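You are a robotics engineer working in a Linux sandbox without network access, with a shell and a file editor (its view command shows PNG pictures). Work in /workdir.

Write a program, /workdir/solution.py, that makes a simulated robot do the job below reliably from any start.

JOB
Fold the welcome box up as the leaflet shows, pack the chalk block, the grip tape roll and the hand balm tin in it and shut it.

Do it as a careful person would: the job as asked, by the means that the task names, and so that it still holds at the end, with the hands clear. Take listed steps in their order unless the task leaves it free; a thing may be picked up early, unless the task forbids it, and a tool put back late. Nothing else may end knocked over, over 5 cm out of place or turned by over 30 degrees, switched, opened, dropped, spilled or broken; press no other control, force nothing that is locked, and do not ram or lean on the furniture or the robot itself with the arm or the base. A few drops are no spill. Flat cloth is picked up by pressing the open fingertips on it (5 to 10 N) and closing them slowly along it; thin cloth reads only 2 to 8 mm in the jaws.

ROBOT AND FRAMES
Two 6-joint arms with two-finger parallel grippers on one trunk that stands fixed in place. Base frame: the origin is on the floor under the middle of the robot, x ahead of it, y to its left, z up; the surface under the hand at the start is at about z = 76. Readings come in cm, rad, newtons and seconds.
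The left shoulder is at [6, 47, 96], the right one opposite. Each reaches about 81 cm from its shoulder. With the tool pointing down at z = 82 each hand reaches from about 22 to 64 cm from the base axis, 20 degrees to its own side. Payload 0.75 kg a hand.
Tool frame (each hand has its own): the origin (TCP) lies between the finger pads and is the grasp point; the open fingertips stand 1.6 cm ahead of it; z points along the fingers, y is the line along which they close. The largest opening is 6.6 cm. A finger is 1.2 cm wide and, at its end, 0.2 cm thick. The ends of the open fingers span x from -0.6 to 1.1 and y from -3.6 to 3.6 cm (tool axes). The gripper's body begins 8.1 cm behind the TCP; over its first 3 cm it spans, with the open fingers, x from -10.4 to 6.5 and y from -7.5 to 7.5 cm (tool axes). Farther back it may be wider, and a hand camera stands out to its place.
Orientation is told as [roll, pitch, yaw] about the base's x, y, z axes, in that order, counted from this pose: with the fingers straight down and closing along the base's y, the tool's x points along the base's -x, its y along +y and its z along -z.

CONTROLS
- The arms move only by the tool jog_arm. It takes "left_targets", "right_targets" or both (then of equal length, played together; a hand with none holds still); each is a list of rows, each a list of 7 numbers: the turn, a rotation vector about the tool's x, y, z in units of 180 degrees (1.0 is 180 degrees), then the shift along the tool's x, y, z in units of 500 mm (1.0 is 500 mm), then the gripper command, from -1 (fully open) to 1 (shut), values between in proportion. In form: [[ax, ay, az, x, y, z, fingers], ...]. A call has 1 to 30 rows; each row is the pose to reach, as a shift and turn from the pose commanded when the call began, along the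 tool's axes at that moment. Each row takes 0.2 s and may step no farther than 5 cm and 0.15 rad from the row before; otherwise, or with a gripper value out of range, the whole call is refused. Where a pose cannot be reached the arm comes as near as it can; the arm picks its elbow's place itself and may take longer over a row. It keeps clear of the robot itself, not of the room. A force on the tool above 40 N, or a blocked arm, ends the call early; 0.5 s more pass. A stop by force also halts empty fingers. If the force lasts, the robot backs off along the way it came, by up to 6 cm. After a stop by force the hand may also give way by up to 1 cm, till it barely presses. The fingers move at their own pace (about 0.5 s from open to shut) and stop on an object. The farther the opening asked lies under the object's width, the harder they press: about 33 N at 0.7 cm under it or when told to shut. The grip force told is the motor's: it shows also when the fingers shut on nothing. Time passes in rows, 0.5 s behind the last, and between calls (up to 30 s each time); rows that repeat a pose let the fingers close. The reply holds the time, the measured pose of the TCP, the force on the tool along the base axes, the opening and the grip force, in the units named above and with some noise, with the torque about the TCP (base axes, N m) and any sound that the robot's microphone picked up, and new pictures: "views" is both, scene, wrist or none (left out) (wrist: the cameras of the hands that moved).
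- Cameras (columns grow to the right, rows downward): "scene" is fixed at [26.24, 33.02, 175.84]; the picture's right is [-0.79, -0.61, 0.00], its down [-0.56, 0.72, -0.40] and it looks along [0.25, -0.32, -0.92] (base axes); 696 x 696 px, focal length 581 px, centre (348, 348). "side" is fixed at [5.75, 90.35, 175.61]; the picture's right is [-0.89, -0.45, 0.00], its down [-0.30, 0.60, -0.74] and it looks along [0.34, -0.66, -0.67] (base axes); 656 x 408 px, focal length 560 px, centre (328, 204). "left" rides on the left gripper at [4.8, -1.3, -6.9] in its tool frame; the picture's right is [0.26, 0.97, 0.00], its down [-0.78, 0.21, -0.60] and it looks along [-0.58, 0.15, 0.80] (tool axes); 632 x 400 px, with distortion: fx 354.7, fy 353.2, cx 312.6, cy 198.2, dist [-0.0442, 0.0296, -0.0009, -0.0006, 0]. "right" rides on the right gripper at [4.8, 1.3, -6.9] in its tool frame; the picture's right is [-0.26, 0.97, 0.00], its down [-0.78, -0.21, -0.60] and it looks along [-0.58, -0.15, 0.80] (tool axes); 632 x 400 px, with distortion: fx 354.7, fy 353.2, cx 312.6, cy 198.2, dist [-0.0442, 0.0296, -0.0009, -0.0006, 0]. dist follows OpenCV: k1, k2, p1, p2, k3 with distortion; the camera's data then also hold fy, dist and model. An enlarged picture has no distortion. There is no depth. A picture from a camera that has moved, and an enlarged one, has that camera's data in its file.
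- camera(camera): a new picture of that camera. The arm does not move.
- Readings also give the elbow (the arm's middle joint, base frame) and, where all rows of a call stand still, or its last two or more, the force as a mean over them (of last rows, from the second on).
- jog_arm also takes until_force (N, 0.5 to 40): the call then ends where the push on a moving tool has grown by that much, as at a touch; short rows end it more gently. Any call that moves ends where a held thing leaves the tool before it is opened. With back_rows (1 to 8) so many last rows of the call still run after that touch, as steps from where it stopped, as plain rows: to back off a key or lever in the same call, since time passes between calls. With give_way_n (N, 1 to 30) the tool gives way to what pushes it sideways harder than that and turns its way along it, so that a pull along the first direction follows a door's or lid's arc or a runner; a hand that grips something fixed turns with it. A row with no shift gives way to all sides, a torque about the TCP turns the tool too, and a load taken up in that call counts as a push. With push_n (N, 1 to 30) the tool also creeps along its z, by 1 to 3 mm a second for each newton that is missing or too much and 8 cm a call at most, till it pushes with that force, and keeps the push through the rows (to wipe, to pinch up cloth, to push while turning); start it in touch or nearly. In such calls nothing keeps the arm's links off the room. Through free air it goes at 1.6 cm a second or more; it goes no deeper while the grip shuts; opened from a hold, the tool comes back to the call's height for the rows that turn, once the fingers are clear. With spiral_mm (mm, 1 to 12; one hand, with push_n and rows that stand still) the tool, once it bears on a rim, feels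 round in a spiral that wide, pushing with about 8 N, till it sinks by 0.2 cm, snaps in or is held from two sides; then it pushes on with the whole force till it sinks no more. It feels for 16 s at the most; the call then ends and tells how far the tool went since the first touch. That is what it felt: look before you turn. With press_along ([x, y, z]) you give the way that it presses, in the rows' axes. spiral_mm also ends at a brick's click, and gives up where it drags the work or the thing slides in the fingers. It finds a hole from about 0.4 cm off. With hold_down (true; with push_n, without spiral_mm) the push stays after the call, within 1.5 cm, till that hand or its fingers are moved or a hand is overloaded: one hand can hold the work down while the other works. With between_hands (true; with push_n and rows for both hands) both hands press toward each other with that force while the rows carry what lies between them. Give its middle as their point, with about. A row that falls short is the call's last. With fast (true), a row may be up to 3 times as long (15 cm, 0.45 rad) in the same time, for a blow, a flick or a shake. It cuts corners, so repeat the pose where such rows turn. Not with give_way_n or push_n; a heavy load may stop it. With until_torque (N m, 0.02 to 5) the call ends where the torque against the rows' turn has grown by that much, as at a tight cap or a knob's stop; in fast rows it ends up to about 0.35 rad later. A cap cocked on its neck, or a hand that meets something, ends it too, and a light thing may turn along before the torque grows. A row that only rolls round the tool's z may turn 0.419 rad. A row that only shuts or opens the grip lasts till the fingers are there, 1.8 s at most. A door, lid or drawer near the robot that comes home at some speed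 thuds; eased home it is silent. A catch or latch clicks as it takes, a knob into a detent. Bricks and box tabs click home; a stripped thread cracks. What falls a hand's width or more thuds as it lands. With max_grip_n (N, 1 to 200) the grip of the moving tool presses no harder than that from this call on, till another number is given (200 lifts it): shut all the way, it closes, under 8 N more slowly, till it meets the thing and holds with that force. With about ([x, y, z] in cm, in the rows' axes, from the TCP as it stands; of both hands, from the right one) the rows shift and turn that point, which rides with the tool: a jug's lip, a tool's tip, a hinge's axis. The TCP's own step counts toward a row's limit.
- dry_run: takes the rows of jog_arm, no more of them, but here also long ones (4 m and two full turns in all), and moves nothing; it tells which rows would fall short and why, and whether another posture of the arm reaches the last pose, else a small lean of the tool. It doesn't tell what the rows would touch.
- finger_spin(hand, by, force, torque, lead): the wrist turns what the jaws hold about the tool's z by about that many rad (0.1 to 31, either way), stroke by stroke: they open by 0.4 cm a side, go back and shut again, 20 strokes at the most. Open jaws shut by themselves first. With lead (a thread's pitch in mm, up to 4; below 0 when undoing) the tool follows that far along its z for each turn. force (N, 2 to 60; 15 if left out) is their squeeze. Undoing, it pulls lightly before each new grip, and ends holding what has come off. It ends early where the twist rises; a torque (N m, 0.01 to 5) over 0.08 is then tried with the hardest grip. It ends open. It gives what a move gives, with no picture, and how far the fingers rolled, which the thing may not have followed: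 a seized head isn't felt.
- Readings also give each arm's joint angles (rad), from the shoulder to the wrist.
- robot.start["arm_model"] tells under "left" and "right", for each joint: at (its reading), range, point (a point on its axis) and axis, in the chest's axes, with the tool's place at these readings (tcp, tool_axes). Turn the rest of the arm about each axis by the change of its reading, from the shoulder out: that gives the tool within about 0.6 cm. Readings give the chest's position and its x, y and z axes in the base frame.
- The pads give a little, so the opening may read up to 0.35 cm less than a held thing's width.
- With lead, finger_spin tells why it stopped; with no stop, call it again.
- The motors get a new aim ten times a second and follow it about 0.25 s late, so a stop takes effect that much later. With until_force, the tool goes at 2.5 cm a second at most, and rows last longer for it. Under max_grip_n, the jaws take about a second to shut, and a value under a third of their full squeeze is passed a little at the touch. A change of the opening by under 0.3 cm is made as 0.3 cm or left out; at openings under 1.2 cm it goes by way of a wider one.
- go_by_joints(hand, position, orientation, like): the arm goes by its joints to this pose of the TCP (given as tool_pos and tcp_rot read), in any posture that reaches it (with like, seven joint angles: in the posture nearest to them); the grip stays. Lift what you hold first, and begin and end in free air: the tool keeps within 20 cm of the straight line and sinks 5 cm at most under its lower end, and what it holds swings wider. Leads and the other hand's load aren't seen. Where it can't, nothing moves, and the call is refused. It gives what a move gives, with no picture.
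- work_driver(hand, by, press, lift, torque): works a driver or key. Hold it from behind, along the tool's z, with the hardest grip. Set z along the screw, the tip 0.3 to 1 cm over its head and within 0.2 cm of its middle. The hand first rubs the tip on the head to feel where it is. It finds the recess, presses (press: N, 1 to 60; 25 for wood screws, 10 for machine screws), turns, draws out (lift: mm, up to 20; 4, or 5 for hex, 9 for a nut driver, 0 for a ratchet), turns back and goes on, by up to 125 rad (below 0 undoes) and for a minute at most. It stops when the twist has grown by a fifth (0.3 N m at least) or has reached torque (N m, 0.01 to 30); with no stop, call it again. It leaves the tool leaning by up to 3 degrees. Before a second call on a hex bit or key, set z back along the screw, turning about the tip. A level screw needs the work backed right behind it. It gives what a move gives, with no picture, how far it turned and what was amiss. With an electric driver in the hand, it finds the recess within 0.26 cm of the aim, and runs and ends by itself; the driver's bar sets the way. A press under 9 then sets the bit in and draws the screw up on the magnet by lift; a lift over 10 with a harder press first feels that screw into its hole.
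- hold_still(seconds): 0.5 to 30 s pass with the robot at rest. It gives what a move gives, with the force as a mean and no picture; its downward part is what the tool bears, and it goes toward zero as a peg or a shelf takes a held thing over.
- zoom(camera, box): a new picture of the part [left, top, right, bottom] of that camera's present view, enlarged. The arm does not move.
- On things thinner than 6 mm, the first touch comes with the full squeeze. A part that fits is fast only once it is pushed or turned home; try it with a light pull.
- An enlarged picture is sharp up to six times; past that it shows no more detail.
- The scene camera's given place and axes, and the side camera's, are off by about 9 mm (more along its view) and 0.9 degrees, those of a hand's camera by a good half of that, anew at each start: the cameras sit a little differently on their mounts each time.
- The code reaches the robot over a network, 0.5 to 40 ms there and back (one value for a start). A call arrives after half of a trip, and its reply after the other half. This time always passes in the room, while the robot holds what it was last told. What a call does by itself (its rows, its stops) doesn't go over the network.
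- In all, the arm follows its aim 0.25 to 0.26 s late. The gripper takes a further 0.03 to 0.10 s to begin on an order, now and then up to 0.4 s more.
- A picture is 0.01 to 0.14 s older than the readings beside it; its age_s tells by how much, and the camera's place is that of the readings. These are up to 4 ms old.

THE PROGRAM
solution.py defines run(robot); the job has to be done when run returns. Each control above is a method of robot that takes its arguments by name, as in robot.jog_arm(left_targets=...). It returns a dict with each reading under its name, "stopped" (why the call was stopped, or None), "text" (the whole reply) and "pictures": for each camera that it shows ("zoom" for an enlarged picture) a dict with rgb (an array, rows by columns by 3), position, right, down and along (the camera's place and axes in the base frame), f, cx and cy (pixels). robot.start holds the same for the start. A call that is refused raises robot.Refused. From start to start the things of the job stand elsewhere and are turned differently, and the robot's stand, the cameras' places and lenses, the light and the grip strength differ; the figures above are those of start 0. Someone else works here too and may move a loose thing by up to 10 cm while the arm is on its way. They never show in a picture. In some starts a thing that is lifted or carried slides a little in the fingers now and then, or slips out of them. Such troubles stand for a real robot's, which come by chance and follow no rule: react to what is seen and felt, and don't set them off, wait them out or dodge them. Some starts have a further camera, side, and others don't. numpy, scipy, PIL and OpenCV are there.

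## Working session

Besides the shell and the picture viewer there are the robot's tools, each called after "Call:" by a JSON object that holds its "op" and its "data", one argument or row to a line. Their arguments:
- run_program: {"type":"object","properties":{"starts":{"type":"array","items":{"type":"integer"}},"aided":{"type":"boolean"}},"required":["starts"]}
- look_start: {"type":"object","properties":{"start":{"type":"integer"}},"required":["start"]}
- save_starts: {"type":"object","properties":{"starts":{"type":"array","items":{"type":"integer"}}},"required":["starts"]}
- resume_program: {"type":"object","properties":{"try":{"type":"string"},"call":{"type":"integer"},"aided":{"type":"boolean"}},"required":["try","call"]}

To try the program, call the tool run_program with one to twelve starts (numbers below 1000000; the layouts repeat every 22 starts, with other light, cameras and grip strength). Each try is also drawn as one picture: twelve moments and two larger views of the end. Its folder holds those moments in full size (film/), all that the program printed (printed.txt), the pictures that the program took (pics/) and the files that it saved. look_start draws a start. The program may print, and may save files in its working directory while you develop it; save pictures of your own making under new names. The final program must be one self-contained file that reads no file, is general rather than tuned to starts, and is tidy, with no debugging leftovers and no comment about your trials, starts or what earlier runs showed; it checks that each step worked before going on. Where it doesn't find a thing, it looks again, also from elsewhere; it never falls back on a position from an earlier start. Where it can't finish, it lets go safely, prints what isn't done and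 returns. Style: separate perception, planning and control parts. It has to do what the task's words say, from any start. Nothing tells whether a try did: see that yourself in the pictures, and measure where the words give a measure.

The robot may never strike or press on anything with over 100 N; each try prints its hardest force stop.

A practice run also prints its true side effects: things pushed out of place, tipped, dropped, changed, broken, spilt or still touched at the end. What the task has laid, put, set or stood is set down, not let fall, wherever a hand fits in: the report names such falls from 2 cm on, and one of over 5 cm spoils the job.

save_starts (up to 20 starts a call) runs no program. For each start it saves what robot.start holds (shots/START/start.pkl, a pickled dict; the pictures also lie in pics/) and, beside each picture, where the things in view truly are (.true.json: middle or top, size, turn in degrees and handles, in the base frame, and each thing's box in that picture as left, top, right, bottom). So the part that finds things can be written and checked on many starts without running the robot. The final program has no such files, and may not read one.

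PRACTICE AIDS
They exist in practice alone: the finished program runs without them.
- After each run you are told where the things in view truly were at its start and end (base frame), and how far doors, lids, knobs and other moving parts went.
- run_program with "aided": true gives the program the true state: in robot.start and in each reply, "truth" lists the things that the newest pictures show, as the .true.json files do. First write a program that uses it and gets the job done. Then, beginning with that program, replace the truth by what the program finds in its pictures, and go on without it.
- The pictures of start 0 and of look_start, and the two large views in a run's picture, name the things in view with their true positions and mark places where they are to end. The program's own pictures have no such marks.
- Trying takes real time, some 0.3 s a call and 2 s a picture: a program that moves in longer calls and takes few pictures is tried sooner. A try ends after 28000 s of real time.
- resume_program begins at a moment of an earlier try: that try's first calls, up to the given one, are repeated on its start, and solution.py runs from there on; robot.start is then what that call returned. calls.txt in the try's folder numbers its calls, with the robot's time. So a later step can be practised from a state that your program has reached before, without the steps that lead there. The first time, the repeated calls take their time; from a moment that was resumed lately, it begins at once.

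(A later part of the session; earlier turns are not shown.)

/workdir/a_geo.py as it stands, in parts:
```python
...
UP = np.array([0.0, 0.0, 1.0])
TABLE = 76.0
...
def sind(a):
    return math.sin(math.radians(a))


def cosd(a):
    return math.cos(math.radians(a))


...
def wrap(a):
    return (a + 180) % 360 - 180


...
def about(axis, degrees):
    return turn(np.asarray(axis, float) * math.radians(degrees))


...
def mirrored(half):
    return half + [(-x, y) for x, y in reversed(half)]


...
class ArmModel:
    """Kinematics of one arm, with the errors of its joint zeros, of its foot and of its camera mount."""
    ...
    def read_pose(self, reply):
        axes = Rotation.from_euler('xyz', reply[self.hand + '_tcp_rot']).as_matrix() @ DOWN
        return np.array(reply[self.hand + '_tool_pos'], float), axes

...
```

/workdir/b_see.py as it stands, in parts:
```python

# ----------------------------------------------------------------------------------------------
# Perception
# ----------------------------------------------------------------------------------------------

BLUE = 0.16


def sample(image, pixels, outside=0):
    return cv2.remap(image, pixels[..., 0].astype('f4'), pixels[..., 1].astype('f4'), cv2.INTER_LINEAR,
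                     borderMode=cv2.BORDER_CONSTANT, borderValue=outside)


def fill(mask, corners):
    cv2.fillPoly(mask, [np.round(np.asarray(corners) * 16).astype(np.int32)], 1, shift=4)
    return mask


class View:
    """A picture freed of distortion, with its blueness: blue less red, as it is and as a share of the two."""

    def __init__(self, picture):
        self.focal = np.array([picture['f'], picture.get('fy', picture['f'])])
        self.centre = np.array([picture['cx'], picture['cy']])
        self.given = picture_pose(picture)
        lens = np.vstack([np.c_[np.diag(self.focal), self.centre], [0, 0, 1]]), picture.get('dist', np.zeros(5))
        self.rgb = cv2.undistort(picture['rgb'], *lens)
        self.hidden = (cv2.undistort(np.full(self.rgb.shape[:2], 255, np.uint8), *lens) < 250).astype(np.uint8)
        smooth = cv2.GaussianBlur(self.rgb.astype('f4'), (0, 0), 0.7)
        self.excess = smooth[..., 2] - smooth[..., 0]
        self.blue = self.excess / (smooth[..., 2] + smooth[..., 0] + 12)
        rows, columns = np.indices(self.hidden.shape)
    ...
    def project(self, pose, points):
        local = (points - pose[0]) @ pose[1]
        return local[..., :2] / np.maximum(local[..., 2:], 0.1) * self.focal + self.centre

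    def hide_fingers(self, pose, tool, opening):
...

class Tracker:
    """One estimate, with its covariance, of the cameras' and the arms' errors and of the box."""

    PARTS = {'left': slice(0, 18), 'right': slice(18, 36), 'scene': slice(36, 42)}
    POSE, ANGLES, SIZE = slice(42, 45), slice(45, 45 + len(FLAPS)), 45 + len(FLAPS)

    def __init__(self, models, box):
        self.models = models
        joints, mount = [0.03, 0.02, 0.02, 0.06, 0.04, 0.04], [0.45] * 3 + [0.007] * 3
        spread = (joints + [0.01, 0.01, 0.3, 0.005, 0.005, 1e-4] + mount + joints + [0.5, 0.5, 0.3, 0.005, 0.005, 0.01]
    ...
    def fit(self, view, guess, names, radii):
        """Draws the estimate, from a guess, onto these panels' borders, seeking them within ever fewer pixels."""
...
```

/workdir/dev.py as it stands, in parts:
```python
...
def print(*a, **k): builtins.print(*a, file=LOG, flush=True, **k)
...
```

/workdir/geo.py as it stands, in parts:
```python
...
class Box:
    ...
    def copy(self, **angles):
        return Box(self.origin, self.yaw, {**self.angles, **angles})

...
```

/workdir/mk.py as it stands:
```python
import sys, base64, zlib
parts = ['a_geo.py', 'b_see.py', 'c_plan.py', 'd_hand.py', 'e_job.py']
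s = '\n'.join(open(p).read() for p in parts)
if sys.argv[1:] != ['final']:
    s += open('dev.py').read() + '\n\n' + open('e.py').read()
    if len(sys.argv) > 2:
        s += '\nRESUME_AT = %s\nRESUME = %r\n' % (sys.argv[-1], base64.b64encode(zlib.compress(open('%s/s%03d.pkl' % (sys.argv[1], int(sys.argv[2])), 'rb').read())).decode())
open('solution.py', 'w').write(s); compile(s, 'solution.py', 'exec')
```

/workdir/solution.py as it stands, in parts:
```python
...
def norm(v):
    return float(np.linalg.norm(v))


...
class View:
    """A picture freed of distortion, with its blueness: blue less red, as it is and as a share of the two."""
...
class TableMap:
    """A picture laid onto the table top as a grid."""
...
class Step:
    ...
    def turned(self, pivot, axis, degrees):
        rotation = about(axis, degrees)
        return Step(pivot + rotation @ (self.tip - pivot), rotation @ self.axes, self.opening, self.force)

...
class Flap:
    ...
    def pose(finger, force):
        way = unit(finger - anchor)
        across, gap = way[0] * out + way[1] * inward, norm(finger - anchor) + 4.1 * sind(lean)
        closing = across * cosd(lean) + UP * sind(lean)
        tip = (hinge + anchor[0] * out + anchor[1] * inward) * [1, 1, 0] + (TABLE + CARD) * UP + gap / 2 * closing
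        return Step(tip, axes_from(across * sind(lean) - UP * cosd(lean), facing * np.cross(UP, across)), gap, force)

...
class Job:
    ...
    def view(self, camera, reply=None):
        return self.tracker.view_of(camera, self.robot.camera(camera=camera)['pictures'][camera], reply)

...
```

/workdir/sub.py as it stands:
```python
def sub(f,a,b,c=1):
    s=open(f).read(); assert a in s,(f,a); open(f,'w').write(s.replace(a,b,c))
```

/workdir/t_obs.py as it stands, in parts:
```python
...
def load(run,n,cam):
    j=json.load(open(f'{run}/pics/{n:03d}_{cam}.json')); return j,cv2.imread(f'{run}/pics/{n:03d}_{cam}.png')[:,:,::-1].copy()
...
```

View /workdir/v/m.png

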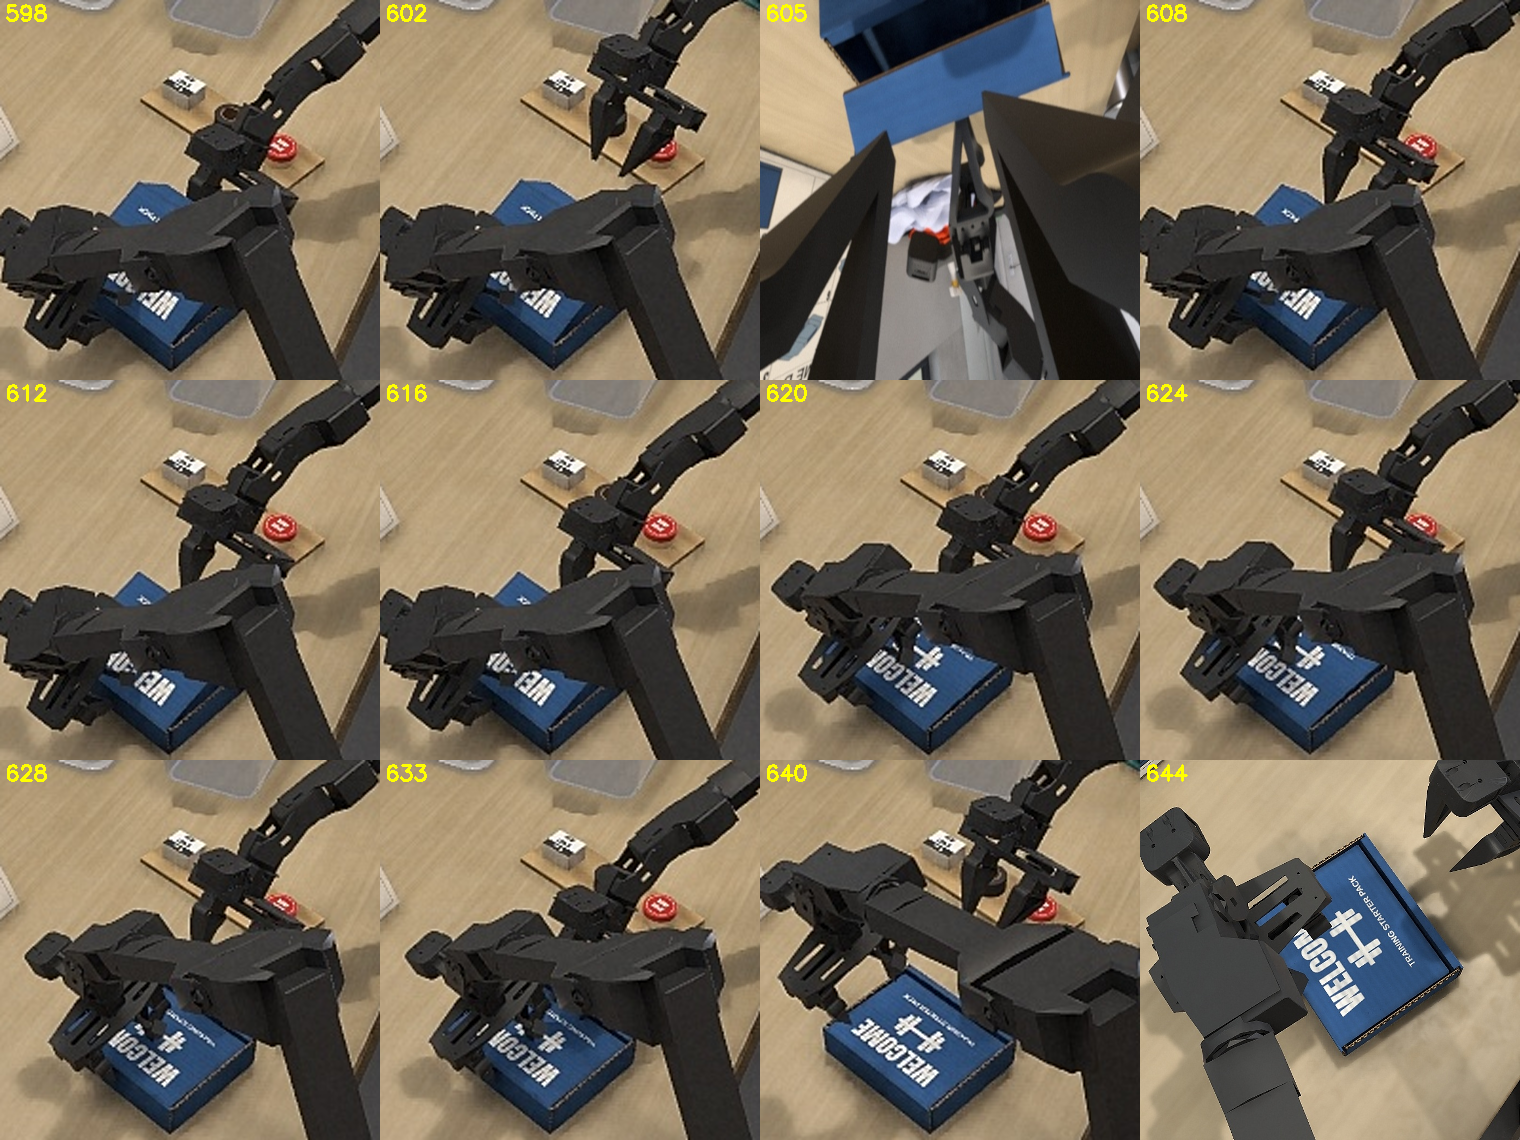

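```bash
cd /workdir; cp e.py e_shut.py
python3 - <<'E'
import cv2,numpy as np,json
ims=[]
for s in range(22):
    d=json.load(open('shots/%d/pics/000_scene.true.json'%s))['things']; import pickle
    st=pickle.load(open('shots/%d/start.pkl'%s,'rb')); p=st['pictures']['scene']
    g={t['name']:t for t in d}
    allg={}
    import glob
    for f in glob.glob('shots/%d/pics/*.true.json'%s):
        for t in json.load(open(f))['things']: allg[t['name']]=t
    print(s,[ (n[:4],allg[n]['centre'][:2],allg[n]['yaw']) for n in ('chalk block','grip tape roll','hand balm tin') if n in allg], np.round(p['position']), [k for k in st['pictures']][3:], [allg[n]['size'] for n in ('chalk block','hand balm tin') if n in allg] if s<3 else '')
    c=np.array(allg['goods board']['centre'])-p['position']; u=int(c@p['right']/(c@p['along'])*p['f']+p['cx']); v=int(c@p['down']/(c@p['along'])*p['f']+p['cy'])
    im=cv2.getRectSubPix(p['rgb'][:,:,::-1].copy(),(200,200),(u,v)); im=cv2.resize(im,(260,260)); cv2.putText(im,str(s),(5,20),0,.7,(0,255,255),2); ims.append(im)
ims+= [np.zeros_like(ims[0])]*2
cv2.imwrite('v/m.png',np.vstack([np.hstack(ims[i:i+6]) for i in range(0,24,6)]))
E
```

```text
0 [('chal', [54.4, -19.2], 165.0), ('grip', [45.9, -16.3], 161.0), ('hand', [37.3, -13.4], 161.0)] [ 26.  33. 176.] ['side'] [[5.0, 4.0, 2.8], [4.7, 4.7, 2.4]]
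1 [('chal', [34.6, -14.1], -6.0), ('grip', [43.5, -15.7], -10.0), ('hand', [52.3, -17.3], -10.0)] [ 20.  33. 177.] ['side'] [[5.0, 4.0, 2.8], [4.7, 4.7, 2.4]]
2 [('chal', [35.0, -9.4], 15.0), ('grip', [43.8, -7.6], 11.0), ('hand', [52.6, -5.8], 11.0)] [ 61.  40. 175.] ['side'] [[5.0, 4.0, 2.8], [4.7, 4.7, 2.4]]
3 [('chal', [36.8, -4.3], 25.0), ('grip', [45.2, -1.0], 21.0), ('hand', [53.6, 2.2], 21.0)] [ 36.  -4. 177.] ['side'] 
4 [('chal', [57.5, -17.7], 159.0), ('grip', [49.4, -13.8], 155.0), ('hand', [41.3, -10.0], 155.0)] [ 40.  44. 174.] ['side'] 
5 [('chal', [47.5, -8.3], -174.0), ('grip', [38.5, -8.6], -178.0), ('hand', [29.5, -8.9], -178.0)] [ 10.  40. 209.] ['side'] 
6 [('chal', [28.1, -11.1], -10.0), ('grip', [36.8, -13.3], -14.0), ('hand', [45.5, -15.5], -14.0)] [ 23.   2. 181.] ['side'] 
7 [('chal', [36.8, -1.7], -92.0), ('grip', [35.8, -10.6], -96.0), ('hand', [34.8, -19.6], -96.0)] [ 55.   5. 179.] ['side'] 
8 [('chal', [32.1, -4.7], -4.0), ('grip', [41.0, -6.1], -8.0), ('hand', [49.9, -7.4], -8.0)] [ 29. -16. 175.] ['side'] 
9 [('chal', [40.5, 9.0], -87.0), ('grip', [40.4, 0.0], -91.0), ('hand', [40.3, -9.0], -91.0)] [ 38.  39. 179.] ['side'] 
10 [('chal', [31.2, -4.1], -66.0), ('grip', [34.3, -12.5], -70.0), ('hand', [37.5, -20.9], -70.0)] [ 33.  41. 181.] ['side'] 
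11 [('chal', [34.0, -15.2], -2.0), ('grip', [42.9, -16.1], -6.0), ('hand', [51.9, -17.1], -6.0)] [ 26.  25. 178.] ['side'] 
12 [('chal', [35.2, 2.5], -78.0), ('grip', [36.5, -6.4], -82.0), ('hand', [37.8, -15.3], -82.0)] [ 35.  50. 177.] ['side'] 
13 [('chal', [27.3, -16.8], 82.0), ('grip', [29.2, -8.0], 78.0), ('hand', [31.1, 0.8], 78.0)] [ 15.   3. 182.] ['side'] 
14 [('chal', [31.9, -15.8], 9.0), ('grip', [40.8, -15.0], 5.0), ('hand', [49.8, -14.3], 5.0)] [ 75.  21. 180.] ['side'] 
15 [('chal', [42.1, -17.2], 49.0), ('grip', [48.5, -10.9], 45.0), ('hand', [54.9, -4.6], 45.0)] [  1.  24. 209.] ['side'] 
16 [('chal', [55.3, -6.1], -159.0), ('grip', [46.7, -8.7], -163.0), ('hand', [38.1, -11.2], -163.0)] [-13. -23. 226.] ['side'] Traceback (most recent call last):
  File "<stdin>", line 12, in <module>
KeyError: 'goods board'
```

View /workdir/v/m.png

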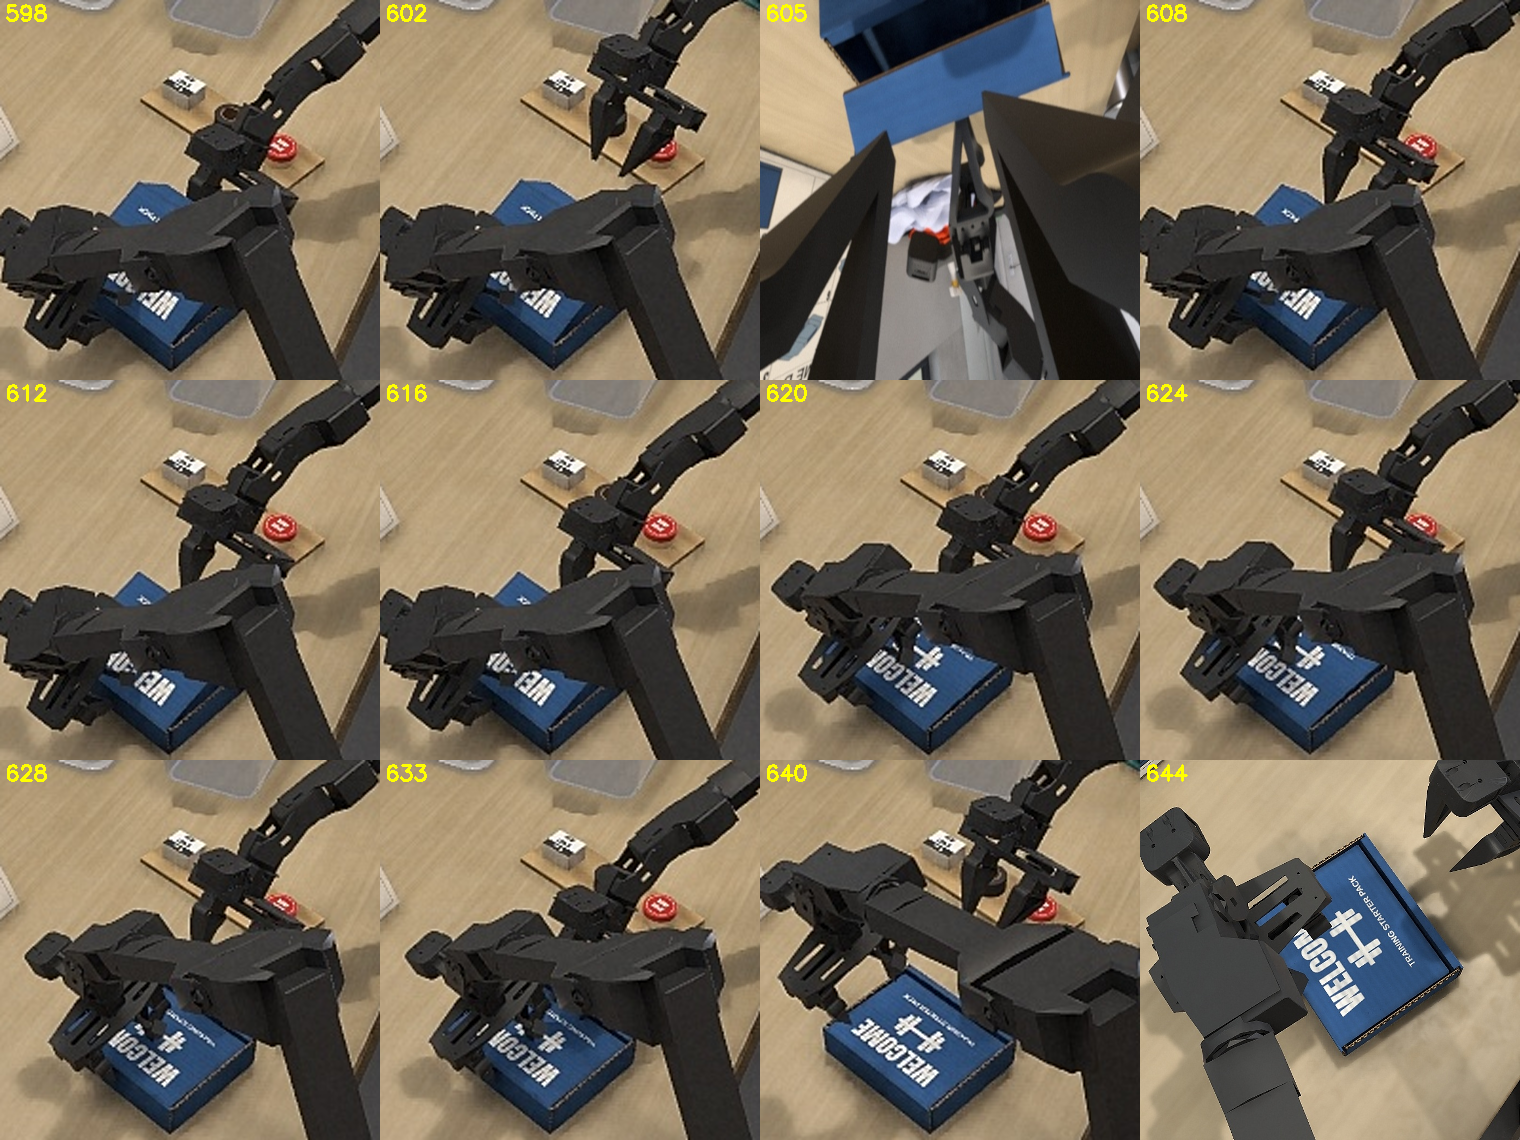

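```bash
cd /workdir; cat > t_data.py <<'E'
import cv2,numpy as np,json,pickle,glob
def load(s):
    st=pickle.load(open('shots/%d/start.pkl'%s,'rb')); allg={}
    for f in glob.glob('shots/%d/pics/*.true.json'%s):
        for t in json.load(open(f))['things']: allg[t['name']]=t
    return st,allg
E
python3 - <<'E'
from t_data import *
ims=[]
for s in range(22):
    st,g=load(s)
    if s>15: print(s,[ (n[:4],g[n]['centre'][:2],g[n]['yaw']) for n in ('chalk block','grip tape roll','hand balm tin') if n in g], np.round(st['pictures']['scene']['position']))
    for cam in ('scene','right'):
        p=st['pictures'][cam]; k=next((g[n] for n in ('grip tape roll','chalk block','hand balm tin') if n in g),None)
        c=np.array(k['centre'] if k else [42,-10,78])-p['position']; u=int(c@p['right']/(c@p['along'])*p['f']+p['cx']); v=int(c@p['down']/(c@p['along'])*p['f']+p['cy'])
        w=170 if cam=='scene' else 280
        im=cv2.getRectSubPix(p['rgb'][:,:,::-1].copy(),(w,w),(int(np.clip(u,0,630)),int(np.clip(v,0,p['rgb'].shape[0]-1)))); im=cv2.resize(im,(200,200),interpolation=cv2.INTER_AREA); cv2.putText(im,str(s),(5,20),0,.7,(0,255,255),2); ims.append(im)
ims+= [np.zeros_like(ims[0])]*4
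cv2.imwrite('v/m.png',np.vstack([np.hstack(ims[i:i+8]) for i in range(0,48,8)]))
E
```

```text
16 [('chal', [55.3, -6.1], -159.0), ('grip', [46.7, -8.7], -163.0), ('hand', [38.1, -11.2], -163.0)] [-13. -23. 226.]
17 [('chal', [49.5, -14.4], 177.0), ('grip', [40.6, -13.3], 173.0), ('hand', [31.7, -12.2], 173.0)] [ 28. -17. 176.]
18 [('chal', [50.7, -10.5], -164.0), ('grip', [41.9, -12.4], -168.0), ('hand', [33.1, -14.3], -168.0)] [ 23.  54. 211.]
19 [('chal', [31.5, -7.4], 12.0), ('grip', [40.4, -6.1], 8.0), ('hand', [49.3, -4.7], 8.0)] [ 26.  -6. 179.]
20 [('chal', [59.3, -14.1], -162.0), ('grip', [50.5, -16.2], -166.0), ('hand', [41.8, -18.3], -166.0)] [ 37.  46. 174.]
21 [('chal', [46.6, -8.1], -154.0), ('grip', [38.2, -11.5], -158.0), ('hand', [29.9, -14.9], -158.0)] [  8.  22. 173.]
```

View /workdir/v/m.png

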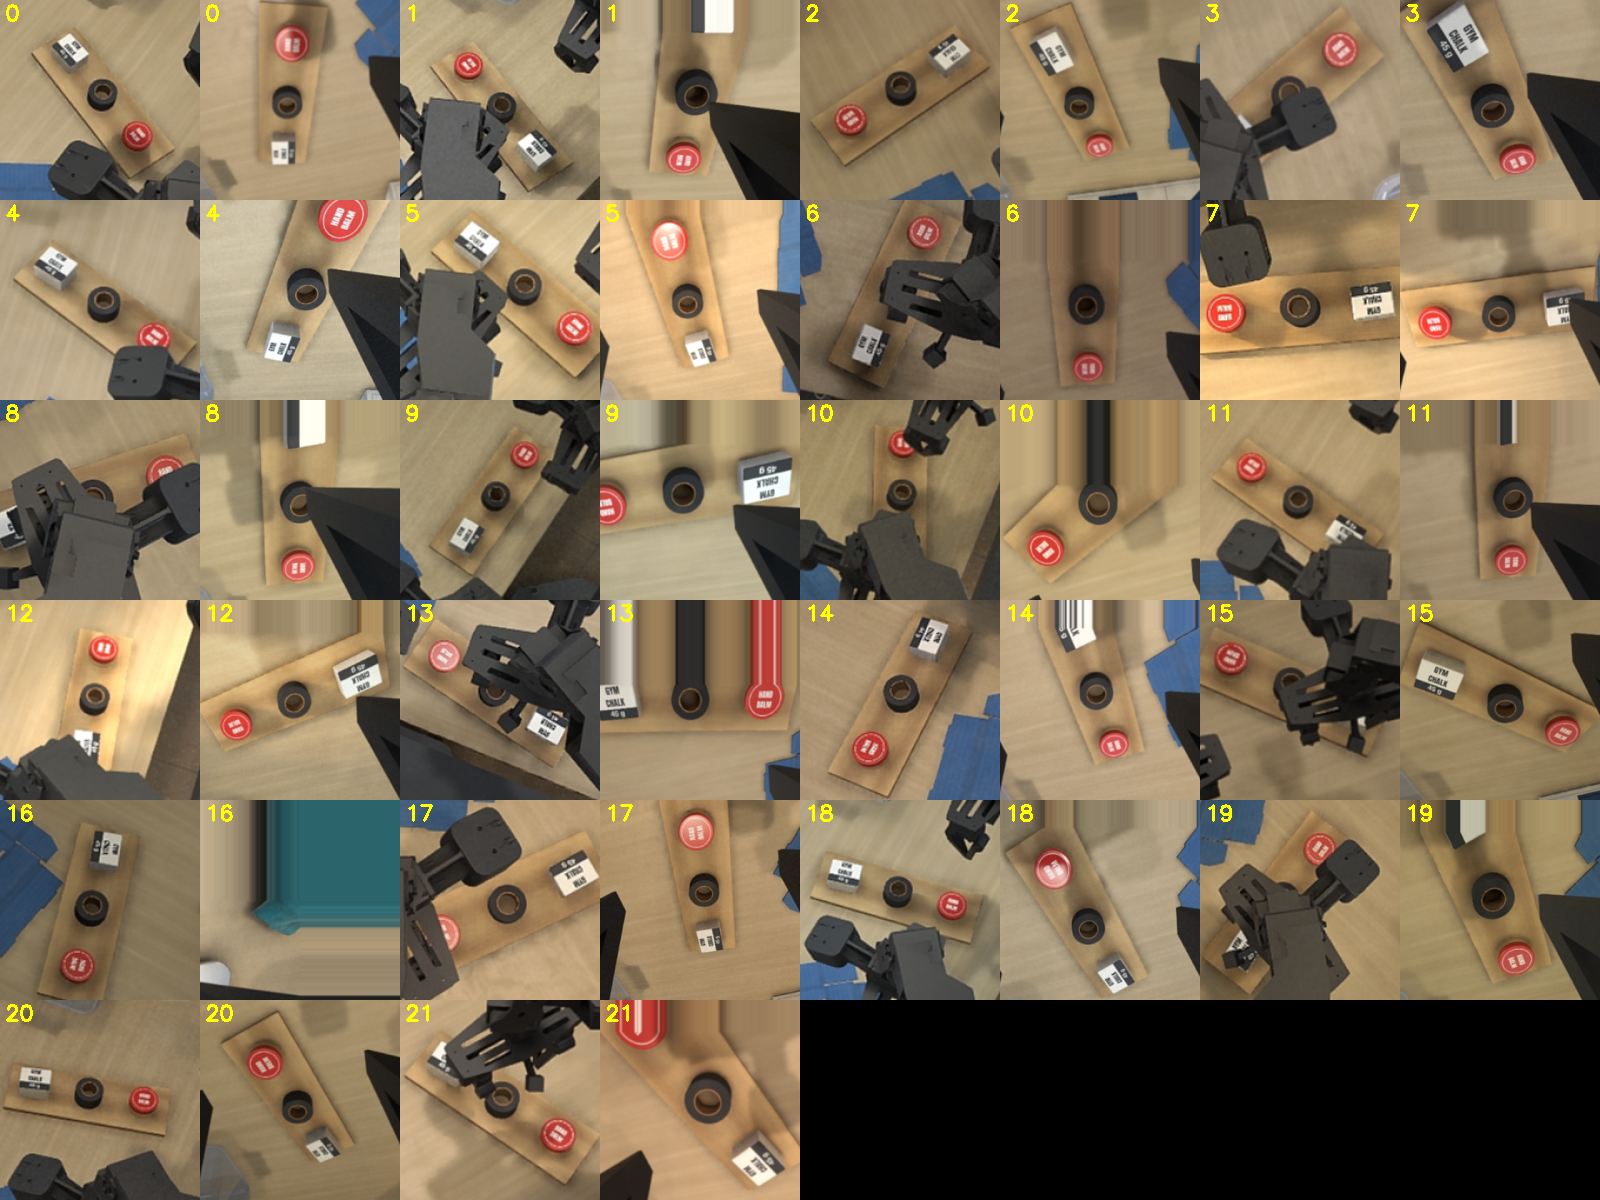

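```bash
cd /workdir; python3 mk.py final; cat > t_col.py <<'E'
from t_data import *
import solution as S
np.set_printoptions(precision=2,suppress=True,linewidth=200)
for s in range(22):
  st,g=load(s)
  for cam in ('scene','right'):
    p=st['pictures'][cam]; T={t['name']:t for t in json.load(open('shots/%d/pics/000_%s.true.json'%(s,cam)))['things'] if 'box' in t}
    rgb=cv2.GaussianBlur(p['rgb'].astype('f4'),(0,0),.7); L=np.log(rgb+6); F=np.dstack([L[...,0]-L[...,1],L[...,1]-L[...,2],L[...,1]])
    v=S.View(p); m=S.TableMap(v,v.given); Lm=np.log(m.rgb+6); Fm=np.dstack([Lm[...,0]-Lm[...,1],Lm[...,1]-Lm[...,2],Lm[...,1]])
    near=(np.linalg.norm(S.TableMap.PLACES-(45,0),axis=2)<20)&m.seen&(Fm[...,1]>0.08)&(Fm[...,2]>4.2)
    if near.sum()<50: continue
    out='%2d %s wood %s'%(s,cam[0],np.median(Fm[near],0))
    for n in ('chalk block','grip tape roll','hand balm tin'):
        if n in T:
            l,t,r,b=T[n]['box']; w,h=r-l,b-t; q=F[max(t+h//5,0):b-h//5,max(l+w//5,0):r-w//5].reshape(-1,3)
            if len(q)<20: continue
            k=q[:,2]>np.percentile(q[:,2],60) if n[0]=='c' else q[:,2]<np.percentile(q[:,2],60)
            out+=' %s %s'%(n[0],np.median(q[k],0))
    print(out)
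E
python3 t_col.py
```

```text
 0 s wood [0.11 0.23 5.12] c [0.01 0.03 5.42] g [0.09 0.09 3.79] h [1.03 0.11 4.02]
 0 r wood [0.13 0.23 5.11] c [0.03 0.05 5.47] g [0.1  0.09 4.02] h [0.66 0.08 4.48]
 1 s wood [0.09 0.22 5.16] c [-0.    0.03  5.38] g [0.22 0.33 3.86] h [1.   0.1  4.23]
 1 r wood [0.1  0.22 5.15] c [0.   0.04 5.55] g [0.31 0.39 3.51] h [0.89 0.05 4.49]
 2 s wood [0.14 0.29 4.87] c [0.04 0.08 5.34] g [0.1  0.14 3.77] h [0.91 0.17 4.14]
 2 r wood [0.13 0.27 5.  ] c [0.03 0.07 5.44] g [0.12 0.18 3.77] h [0.76 0.08 4.49]
 3 s wood [0.12 0.21 5.04] c [0.01 0.02 5.31] g [0.13 0.11 4.17] h [0.7  0.07 4.57]
 3 r wood [0.11 0.22 5.04] c [-0.    0.01  5.31] g [0.25 0.32 3.61] h [0.86 0.01 4.42]
 4 s wood [0.1  0.19 5.16] c [0.   0.   5.47] g [0.07 0.07 3.94] h [0.98 0.06 4.31]
 4 r wood [0.07 0.17 5.24] c [-0.02 -0.    5.56] g [0.19 0.26 3.89] h [0.98 0.03 4.46]
 5 s wood [0.12 0.27 5.2 ] c [0.   0.   5.54] g [0.18 0.31 4.21] h [0.98 0.13 4.4 ]
 5 r wood [0.17 0.29 5.27] c [0.   0.01 5.55] g [0.27 0.37 4.19] h [0.38 0.13 5.17]
 6 s wood [0.12 0.21 4.85] c [0.03 0.03 5.15] g [0.07 0.07 3.49] h [0.76 0.07 4.35]
 6 r wood [0.14 0.21 4.79] g [0.36 0.4  3.24] h [0.89 0.02 4.18]
 7 s wood [0.18 0.34 5.19] c [0.06 0.14 5.46] g [0.22 0.32 4.16] h [1.21 0.27 4.3 ]
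 7 r wood [0.16 0.28 5.16] c [0.04 0.06 5.33] g [0.19 0.23 4.09] h [1.16 0.17 4.31]
 8 s wood [0.11 0.24 5.  ] c [-0.01  0.02  5.27] g [0.07 0.07 4.01] h [0.65 0.09 4.32]
 8 r wood [0.1  0.26 5.15] c [0.   0.06 5.56] g [0.   0.05 4.17] h [0.82 0.05 4.58]
 9 s wood [0.1  0.26 4.99] c [-0.    0.06  5.36] g [0.25 0.36 3.55] h [0.88 0.11 4.25]
 9 r wood [0.06 0.19 5.19] c [-0.03  0.    5.55] g [0.21 0.35 3.73] h [0.99 0.06 4.33]
10 s wood [0.12 0.3  4.96] g [0.14 0.25 3.87] h [0.94 0.19 4.08]
10 r wood [0.12 0.28 5.16] c [0.12 0.28 5.18] g [0.21 0.33 4.12] h [1.13 0.18 4.22]
11 s wood [0.14 0.29 5.04] c [0.04 0.08 5.32] g [0.26 0.41 3.89] h [0.97 0.18 4.25]
11 r wood [0.14 0.26 4.92] c [0.18 0.33 4.89] g [0.13 0.13 3.82] h [0.89 0.04 4.33]
12 s wood [0.14 0.27 5.25] c [0.   0.   5.47] g [0.23 0.32 4.17] h [0.93 0.17 4.49]
12 r wood [0.11 0.25 5.06] c [-0.01  0.03  5.49] g [0.19 0.28 4.16] h [1.11 0.14 4.26]
13 s wood [0.11 0.19 5.14] c [0.01 0.01 5.48] g [0.19 0.22 3.92] h [0.42 0.05 5.01]
13 r wood [0.13 0.23 5.06] c [0.03 0.05 5.39] g [0.26 0.33 3.77] h [1.05 0.11 4.21]
14 s wood [0.15 0.24 5.04] c [0.04 0.05 5.41] g [0.12 0.09 3.95] h [1.08 0.11 4.14]
14 r wood [0.13 0.22 5.12] c [0.02 0.04 5.54] g [0.11 0.08 4.12] h [ 0.87 -0.    4.49]
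15 s wood [0.15 0.28 4.82] c [0.09 0.13 3.89] g [0.16 0.17 3.91] h [0.94 0.15 4.06]
15 r wood [0.14 0.32 4.85] c [0.04 0.12 5.36] g [0.34 0.49 3.65] h [0.87 0.1  4.3 ]
16 s wood [0.12 0.27 4.75] c [0.01 0.07 5.23] g [0.12 0.16 3.75] h [0.93 0.14 4.03]
17 s wood [0.17 0.28 5.06] c [0.06 0.1  5.47] g [0.21 0.23 4.12] h [0.1  0.11 4.39]
17 r wood [0.18 0.31 4.99] c [0.05 0.1  5.37] g [0.24 0.24 3.78] h [0.46 0.15 4.96]
18 s wood [0.08 0.21 5.12] c [-0.01  0.01  5.47] g [0.19 0.33 3.85] h [0.98 0.06 4.15]
18 r wood [0.1  0.2  5.09] c [-0.    0.01  5.47] g [0.22 0.31 3.86] h [0.59 0.06 4.62]
19 s wood [0.16 0.32 4.96] c [0.04 0.09 4.83] g [0.1  0.15 3.85] h [0.81 0.22 4.43]
19 r wood [0.13 0.35 4.96] c [0.01 0.13 5.27] g [0.31 0.52 3.49] h [0.82 0.11 4.43]
20 s wood [0.14 0.27 4.93] c [0.03 0.06 5.26] g [0.16 0.18 3.57] h [1.05 0.14 3.98]
20 r wood [0.14 0.29 4.91] c [0.04 0.1  5.17] g [0.18 0.26 3.38] h [1.07 0.15 4.02]
21 s wood [0.15 0.24 5.15] c [0.03 0.06 5.15] g [0.14 0.12 4.04] h [0.97 0.12 4.27]
21 r wood [0.2  0.28 5.13] c [0.04 0.08 5.5 ] g [0.2  0.17 4.14] h [1.11 0.15 4.17]
```

```bash
cd /workdir; python3 - <<'E'
from sub import sub
sub('a_geo.py','''

# ----------------------------------------------------------------------------------------------
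# Model of an arm.''','''

# ----------------------------------------------------------------------------------------------
# Model of the goods
# ----------------------------------------------------------------------------------------------

CHALK, ROLL, TIN = 'chalk block', 'grip tape roll', 'hand balm tin'
BOARD = 0.9


def circle(radius):
    return [(radius * cosd(a), radius * sind(a)) for a in range(0, 360, 15)]


class Good:
    """A thing to be packed: where the middle of its underside is, and how it is turned."""

    SHAPES = {CHALK: (mirrored([(2.5, -2.0), (2.5, 2.0)]), 2.8), ROLL: (circle(2.25), 2.5), TIN: (circle(2.35), 2.4)}

    def __init__(self, name, x, y, z, yaw=0.0):
        self.name, self.place, self.yaw = name, np.array([x, y, z], float), yaw

    @property
    def corners(self):
        outline, height = self.SHAPES[self.name]
        return np.array([(x, y, z) for z in (0, height) for x, y in outline]) @ about(UP, self.yaw).T + self.place


# ----------------------------------------------------------------------------------------------
# Model of an arm.''')
sub('b_see.py','''class Tracker:
''','''def ramp(values, low, high):
    return np.clip((values - low) / (high - low), 0, 1).astype('f4')


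def ring(inner, outer):
    """Weights that take the mean of the table's cells between two radii."""
    away = np.hypot(*(np.indices((25, 25)) - 12)) * TableMap.CELL
    cells = ((away >= inner) & (away <= outer)).astype('f4')
    return cells / cells.sum()


class GoodsFinder:
    """Finds the goods in a picture by their colours, which it measures against the wood of the table."""

    def __init__(self, view, pose):
        self.view, self.pose = view, pose
        self.cells = view.project(pose, np.dstack([TableMap.PLACES, np.full(TableMap.SHAPE, TABLE + 3)]))
        logs = np.log(cv2.GaussianBlur(view.rgb.astype('f4'), (0, 0), 0.8) + 6)
        tint = np.dstack([logs[..., 0] - logs[..., 1], logs[..., 1] - logs[..., 2], logs[..., 1]])
        table = sample(tint, self.cells)[np.linalg.norm(TableMap.PLACES - (42, 0), axis=2) < 28]
        wood = table[(table[:, 0] > 0.02) & (table[:, 0] < 0.3) & (table[:, 1] > 0.12) & (table[:, 2] > 4.4)]
        usual = np.percentile(wood, 30, axis=0) if len(wood) > 30 else (0.11, 0.23, 5.0)
        red, yellow, light = np.moveaxis(tint - usual, 2, 0)
        crimson = ramp(red - 0.8 * yellow, 0.15, 0.3) * ramp(red, 0.08, 0.16)
        unblue = ramp(view.blue, BLUE + 0.02, BLUE - 0.06)
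        grey = ramp(yellow, -0.05, -0.12) * unblue * (1 - crimson)
        black = ramp(light, -0.5, -0.8) * unblue * (1 - crimson)
        self.foreign = np.maximum(crimson, grey)
        self.marks = {CHALK: grey * (1 - black) / 0.6, ROLL: black / 0.8, TIN: crimson / 0.7}
        self.bodies = {CHALK: grey, ROLL: black * ramp(yellow, 0.15, 0.0), TIN: np.maximum(crimson, 0.6 * grey * (1 - black))}

    def spot(self, name, near, spread):
        """Where the good's colours stand out most from what is round them, or None."""
        shown = 1 - self.view.hidden

        def mean(image, weights):
            return cv2.filter2D(sample(image * shown, self.cells), -1, weights, borderType=cv2.BORDER_CONSTANT)

        score = np.minimum(mean(self.marks[name], ring(0, 2.1)), 1.1) - 2 * mean(self.marks[name], ring(4.2, 5.7))
        score -= 0.3 * (np.linalg.norm(TableMap.PLACES - near[:2], axis=2) / spread) ** 4
        cell = np.unravel_index(score.argmax(), score.shape)
        return TableMap.PLACES[cell] if score[cell] > 0.35 else None

    def covered(self, good, image):
        """The values of an image under the good's silhouette."""
        hull = cv2.convexHull(self.view.project(self.pose, good.corners).astype('f4'))[:, 0]
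        low, high = np.clip([hull.min(0), hull.max(0) + 2], 0, image.shape[::-1]).astype(int)
        part = image[low[1]:high[1], low[0]:high[0]]
        return part[fill(np.zeros(part.shape, np.uint8), hull - low) > 0] if part.size else np.zeros(0)

    def fitted(self, good, evidence):
        """The good, shifted and turned until its silhouette covers the most evidence, and how much that is."""
        best = self.covered(good, evidence).sum()
        ways = [(x, y, 0) for x in (-1, 0, 1) for y in (-1, 0, 1) if x or y] + [(0, 0, 20), (0, 0, -20)] * (good.name == CHALK)
        for step in (0.5, 0.5, 0.5, 0.25, 0.25, 0.12, 0.12, 0.06, 0.06):
            for x, y, yaw in step * np.array(ways):
                other = Good(good.name, *good.place + (x, y, 0), good.yaw + yaw)
                merit = self.covered(other, evidence).sum()
                if merit > best:
                    best, good = merit, other
        return best, good

    def find(self, name, near, spread, levels=(TABLE, TABLE + BOARD)):
        """The good, sought within about the spread of a place and standing at one of these levels, or None."""
        spot = self.spot(name, near, spread)
        if spot is None:
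            return None
        shown, seen = 1 - self.view.hidden, np.append(spot, TABLE + 3) - self.pose[0]
        evidence, fits = (2 * self.bodies[name] - 1) * shown, []
        for level in levels:
            middle = self.pose[0] + seen * (level + 1.8 - self.pose[0][2]) / seen[2]
            fits += [self.fitted(Good(name, *middle[:2], level, yaw), evidence) for yaw in range(0, 180, 45 if name == CHALK else 180)]
        good = max(fits, key=lambda fit: fit[0])[1]
        size = cv2.contourArea(cv2.convexHull(self.view.project(self.pose, good.corners).astype('f4')))
        whole = self.covered(good, shown).sum() > 0.7 * size
        return good if whole and self.covered(good, self.bodies[name] * shown).sum() > 0.45 * size else None


class Tracker:
''')
E
python3 mk.py final; cat > t_goods.py <<'E'
from t_data import *
import solution as S, time
np.set_printoptions(precision=1,suppress=True,linewidth=200)
ims=[]
for s in range(22):
  st,g=load(s); out='%2d'%s
  for cam in ('scene','right'):
    p=st['pictures'][cam]; T={t['name']:t for t in json.load(open('shots/%d/pics/000_%s.true.json'%(s,cam)))['things'] if 'box' in t}
    v=S.View(p)
    if cam=='right':
        m=S.ArmModel('right',st); v.hide_fingers(v.given,m.read_pose(st),6.6)
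    t0=time.time(); F=S.GoodsFinder(v,v.given); out+=' | '+cam[0]; im=v.rgb[:,:,::-1].copy(); us=[]
    for n in (S.CHALK,S.ROLL,S.TIN):
        r=F.find(n,np.array([42,-5.]),30)
        if r is None: out+=' %s:%s'%(n[0],'MISS' if n in T else '-'); continue
        d=r.place[:2]-g[n]['centre'][:2] if n in g else np.array([9,9.])
        out+=' %s:%s%s%s'%(n[0],d,'' if r.place[2]>76.5 else 'L','%d'%S.wrap(2*(r.yaw-g[n]['yaw'])).__truediv__(2) if n==S.CHALK and n in g else '')
        h=cv2.convexHull(v.project(v.given,r.corners).astype('f4')); cv2.polylines(im,[np.round(h*16).astype('i4')],True,(0,255,0),1,cv2.LINE_AA,4); us.append(h.mean((0,1)))
    c=np.mean(us,0) if us else (300,200); w=170 if cam=='scene' else 260
    im=cv2.resize(cv2.getRectSubPix(im,(w,w),(float(c[0]),float(c[1]))),(200,200),interpolation=cv2.INTER_AREA); cv2.putText(im,str(s),(5,20),0,.7,(0,255,255),2); ims.append(im)
  print(out,'%.1f'%(time.time()-t0))
ims+= [np.zeros_like(ims[0])]*4
cv2.imwrite('v/m.png',np.vstack([np.hstack(ims[i:i+8]) for i in range(0,48,8)]))
E
python3 t_goods.py
```

```text
 0 | s c:[ 1.  -1.7]L5 g:[ 0.6 -1.4]L h:[ 0.5 -1.7]L | r c:[ 0.7 -2.5]L0 g:[ 0.1 -2.2]L h:[-0.2 -2. ] 0.1
 1 | s c:[-0.7  0.4]L-4 g:[-0.9  0.6]L h:[-0.5  0.4]L | r c:MISS g:[-1.2 -0.4] h:[-0.5 -1.5]L 0.1
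 2 | s c:[-1.3 -2.2]L5 g:[-1.  -2.2]L h:[-1.  -2.4]L | r c:[-0.1 -2.7]L-5 g:[ 0.1 -3.4]L h:[ 1.  -4.2]L 0.1
 3 | s c:[-15.4 -16.2]-25 g:[-13.7   1.4] h:[-1.4  1.2]L | r c:[ 0.5 -0.1]L-6 g:[ 0.9 -1. ]L h:[ 2.4 -1.5]L 0.1
 4 | s c:[-0.4 -0.3]L0 g:[-0.6  0.1]L h:[-0.7 -0.1]L | r c:[-1.7  0.3]L1 g:[-0.9  1. ]L h:[-0.2  1.9]L 0.1
 5 | s c:[-0.5 -4.4]L4 g:[-0.7 -4. ]L h:[-1.  -4.3]L | r c:[-0.  -2.2]L-3 g:[-0.1 -1.9]L h:[ 0.1 -1.8]L 0.1
 6 | s c:[1.5 0.5]L0 g:MISS h:[1.9 0.8]L | r c:- g:[-0.1 -1.8] h:[ 0.6 -1.7]L 0.1
 7 | s c:[ 0.6 -0.3]L-3 g:[ 0.8 -0.1]L h:[ 0.5 -0.4]L | r c:[ 2.  -0.4]-3 g:[ 1.8 -0.6] h:[ 2.2 -1.3]L 0.1
 8 | s c:[ 1.9 -0.3]-21 g:[-17.1 -17.8]L h:[-0.6  0.5]L | r c:MISS g:[0.1 0. ] h:[1.3 0. ]L 0.1
 9 | s c:[ 1.2 -0.6]L-3 g:[ 0.9 -0.5]L h:[ 1.1 -0.9]L | r c:[-0.6 -1.8]L-3 g:[-1.4 -1.6]L h:[-1.9 -1.5]L 0.1
10 | s c:[ 0.5 14.1]-89 g:[ 0.2 -1.3]L h:[ 0.3 -2. ]L | r c:MISS g:[ 0.  -0.3]L h:[ 0.5 -0.1]L 0.1
11 | s c:[-2.   2.6]-33 g:[ 0.3 -0. ]L h:[ 0.5 -0.1]L | r c:MISS g:[-0.2  1.5] h:[0.8 1.5]L 0.1
12 | s c:[2.3 1.3]-57 g:[ 1.2 -0.4]L h:[ 0.8 -1.2]L | r c:[-0.1 -0.8]L3 g:[-0.2 -0.8]L h:[ 0.1 -1.1]L 0.2
13 | s c:[2.1 1.1]-82 g:MISS h:[1.2 1.4]L | r c:[-1.  -1.7]L-2 g:[-0.6 -1.2] h:[-0.1 -0.8]L 0.1
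14 | s c:[-1.5 -0.9]L6 g:[-1.2 -0.7]L h:[-1.3 -0.9]L | r c:MISS g:[-1.3 -0.4]L h:[-1.1 -0.2]L 0.1
15 | s c:[ 1.5 25.2]63 g:[ 9.1 23.7] h:[3.2 0.3]L | r c:[ 1.2 -0.3]L3 g:[0.5 0.6] h:[2.  1.4]L 0.1
16 | s c:[-1.3  0.5]L-1 g:[-1.4  0.7]L h:[-1.3  0.7]L | r c:- g:- h:- 0.1
17 | s c:[ 0.6 -0.8]L-2 g:[ 0.5 -0.7]L h:[ 0.6 -0.6]L | r c:[-1.4  1. ]L-2 g:[-1.2  0.9]L h:[-1.   0.9]L 0.1
18 | s c:[ 1.5 -2. ]L9 g:[ 1.2 -1.3]L h:[ 1.3 -1.6]L | r c:[ 4.9 -2.3]L5 g:[ 3.4 -2.6] h:[ 3.1 -2.9] 0.1
19 | s c:[-18.3  -3.4]33 g:[ 4.9 -1.7]L h:[-1.3  1.9]L | r c:MISS g:[-0.5 -0.7]L h:[-0.1 -0.6]L 0.1
20 | s c:[ 2.2 -0.8]2 g:[ 2.3 -1. ]L h:[ 2.3 -1.2]L | r c:[ 2.1 -0.8]L0 g:[ 1.8 -0.8]L h:[ 1.8 -1.1]L 0.1
21 | s c:[-0.5 -1.5]-16 g:[ 0.4 -0.4]L h:[ 0.3 -0.7]L | r c:[0.8 1.1]L0 g:[-0.1  1. ] h:MISS 0.1
```

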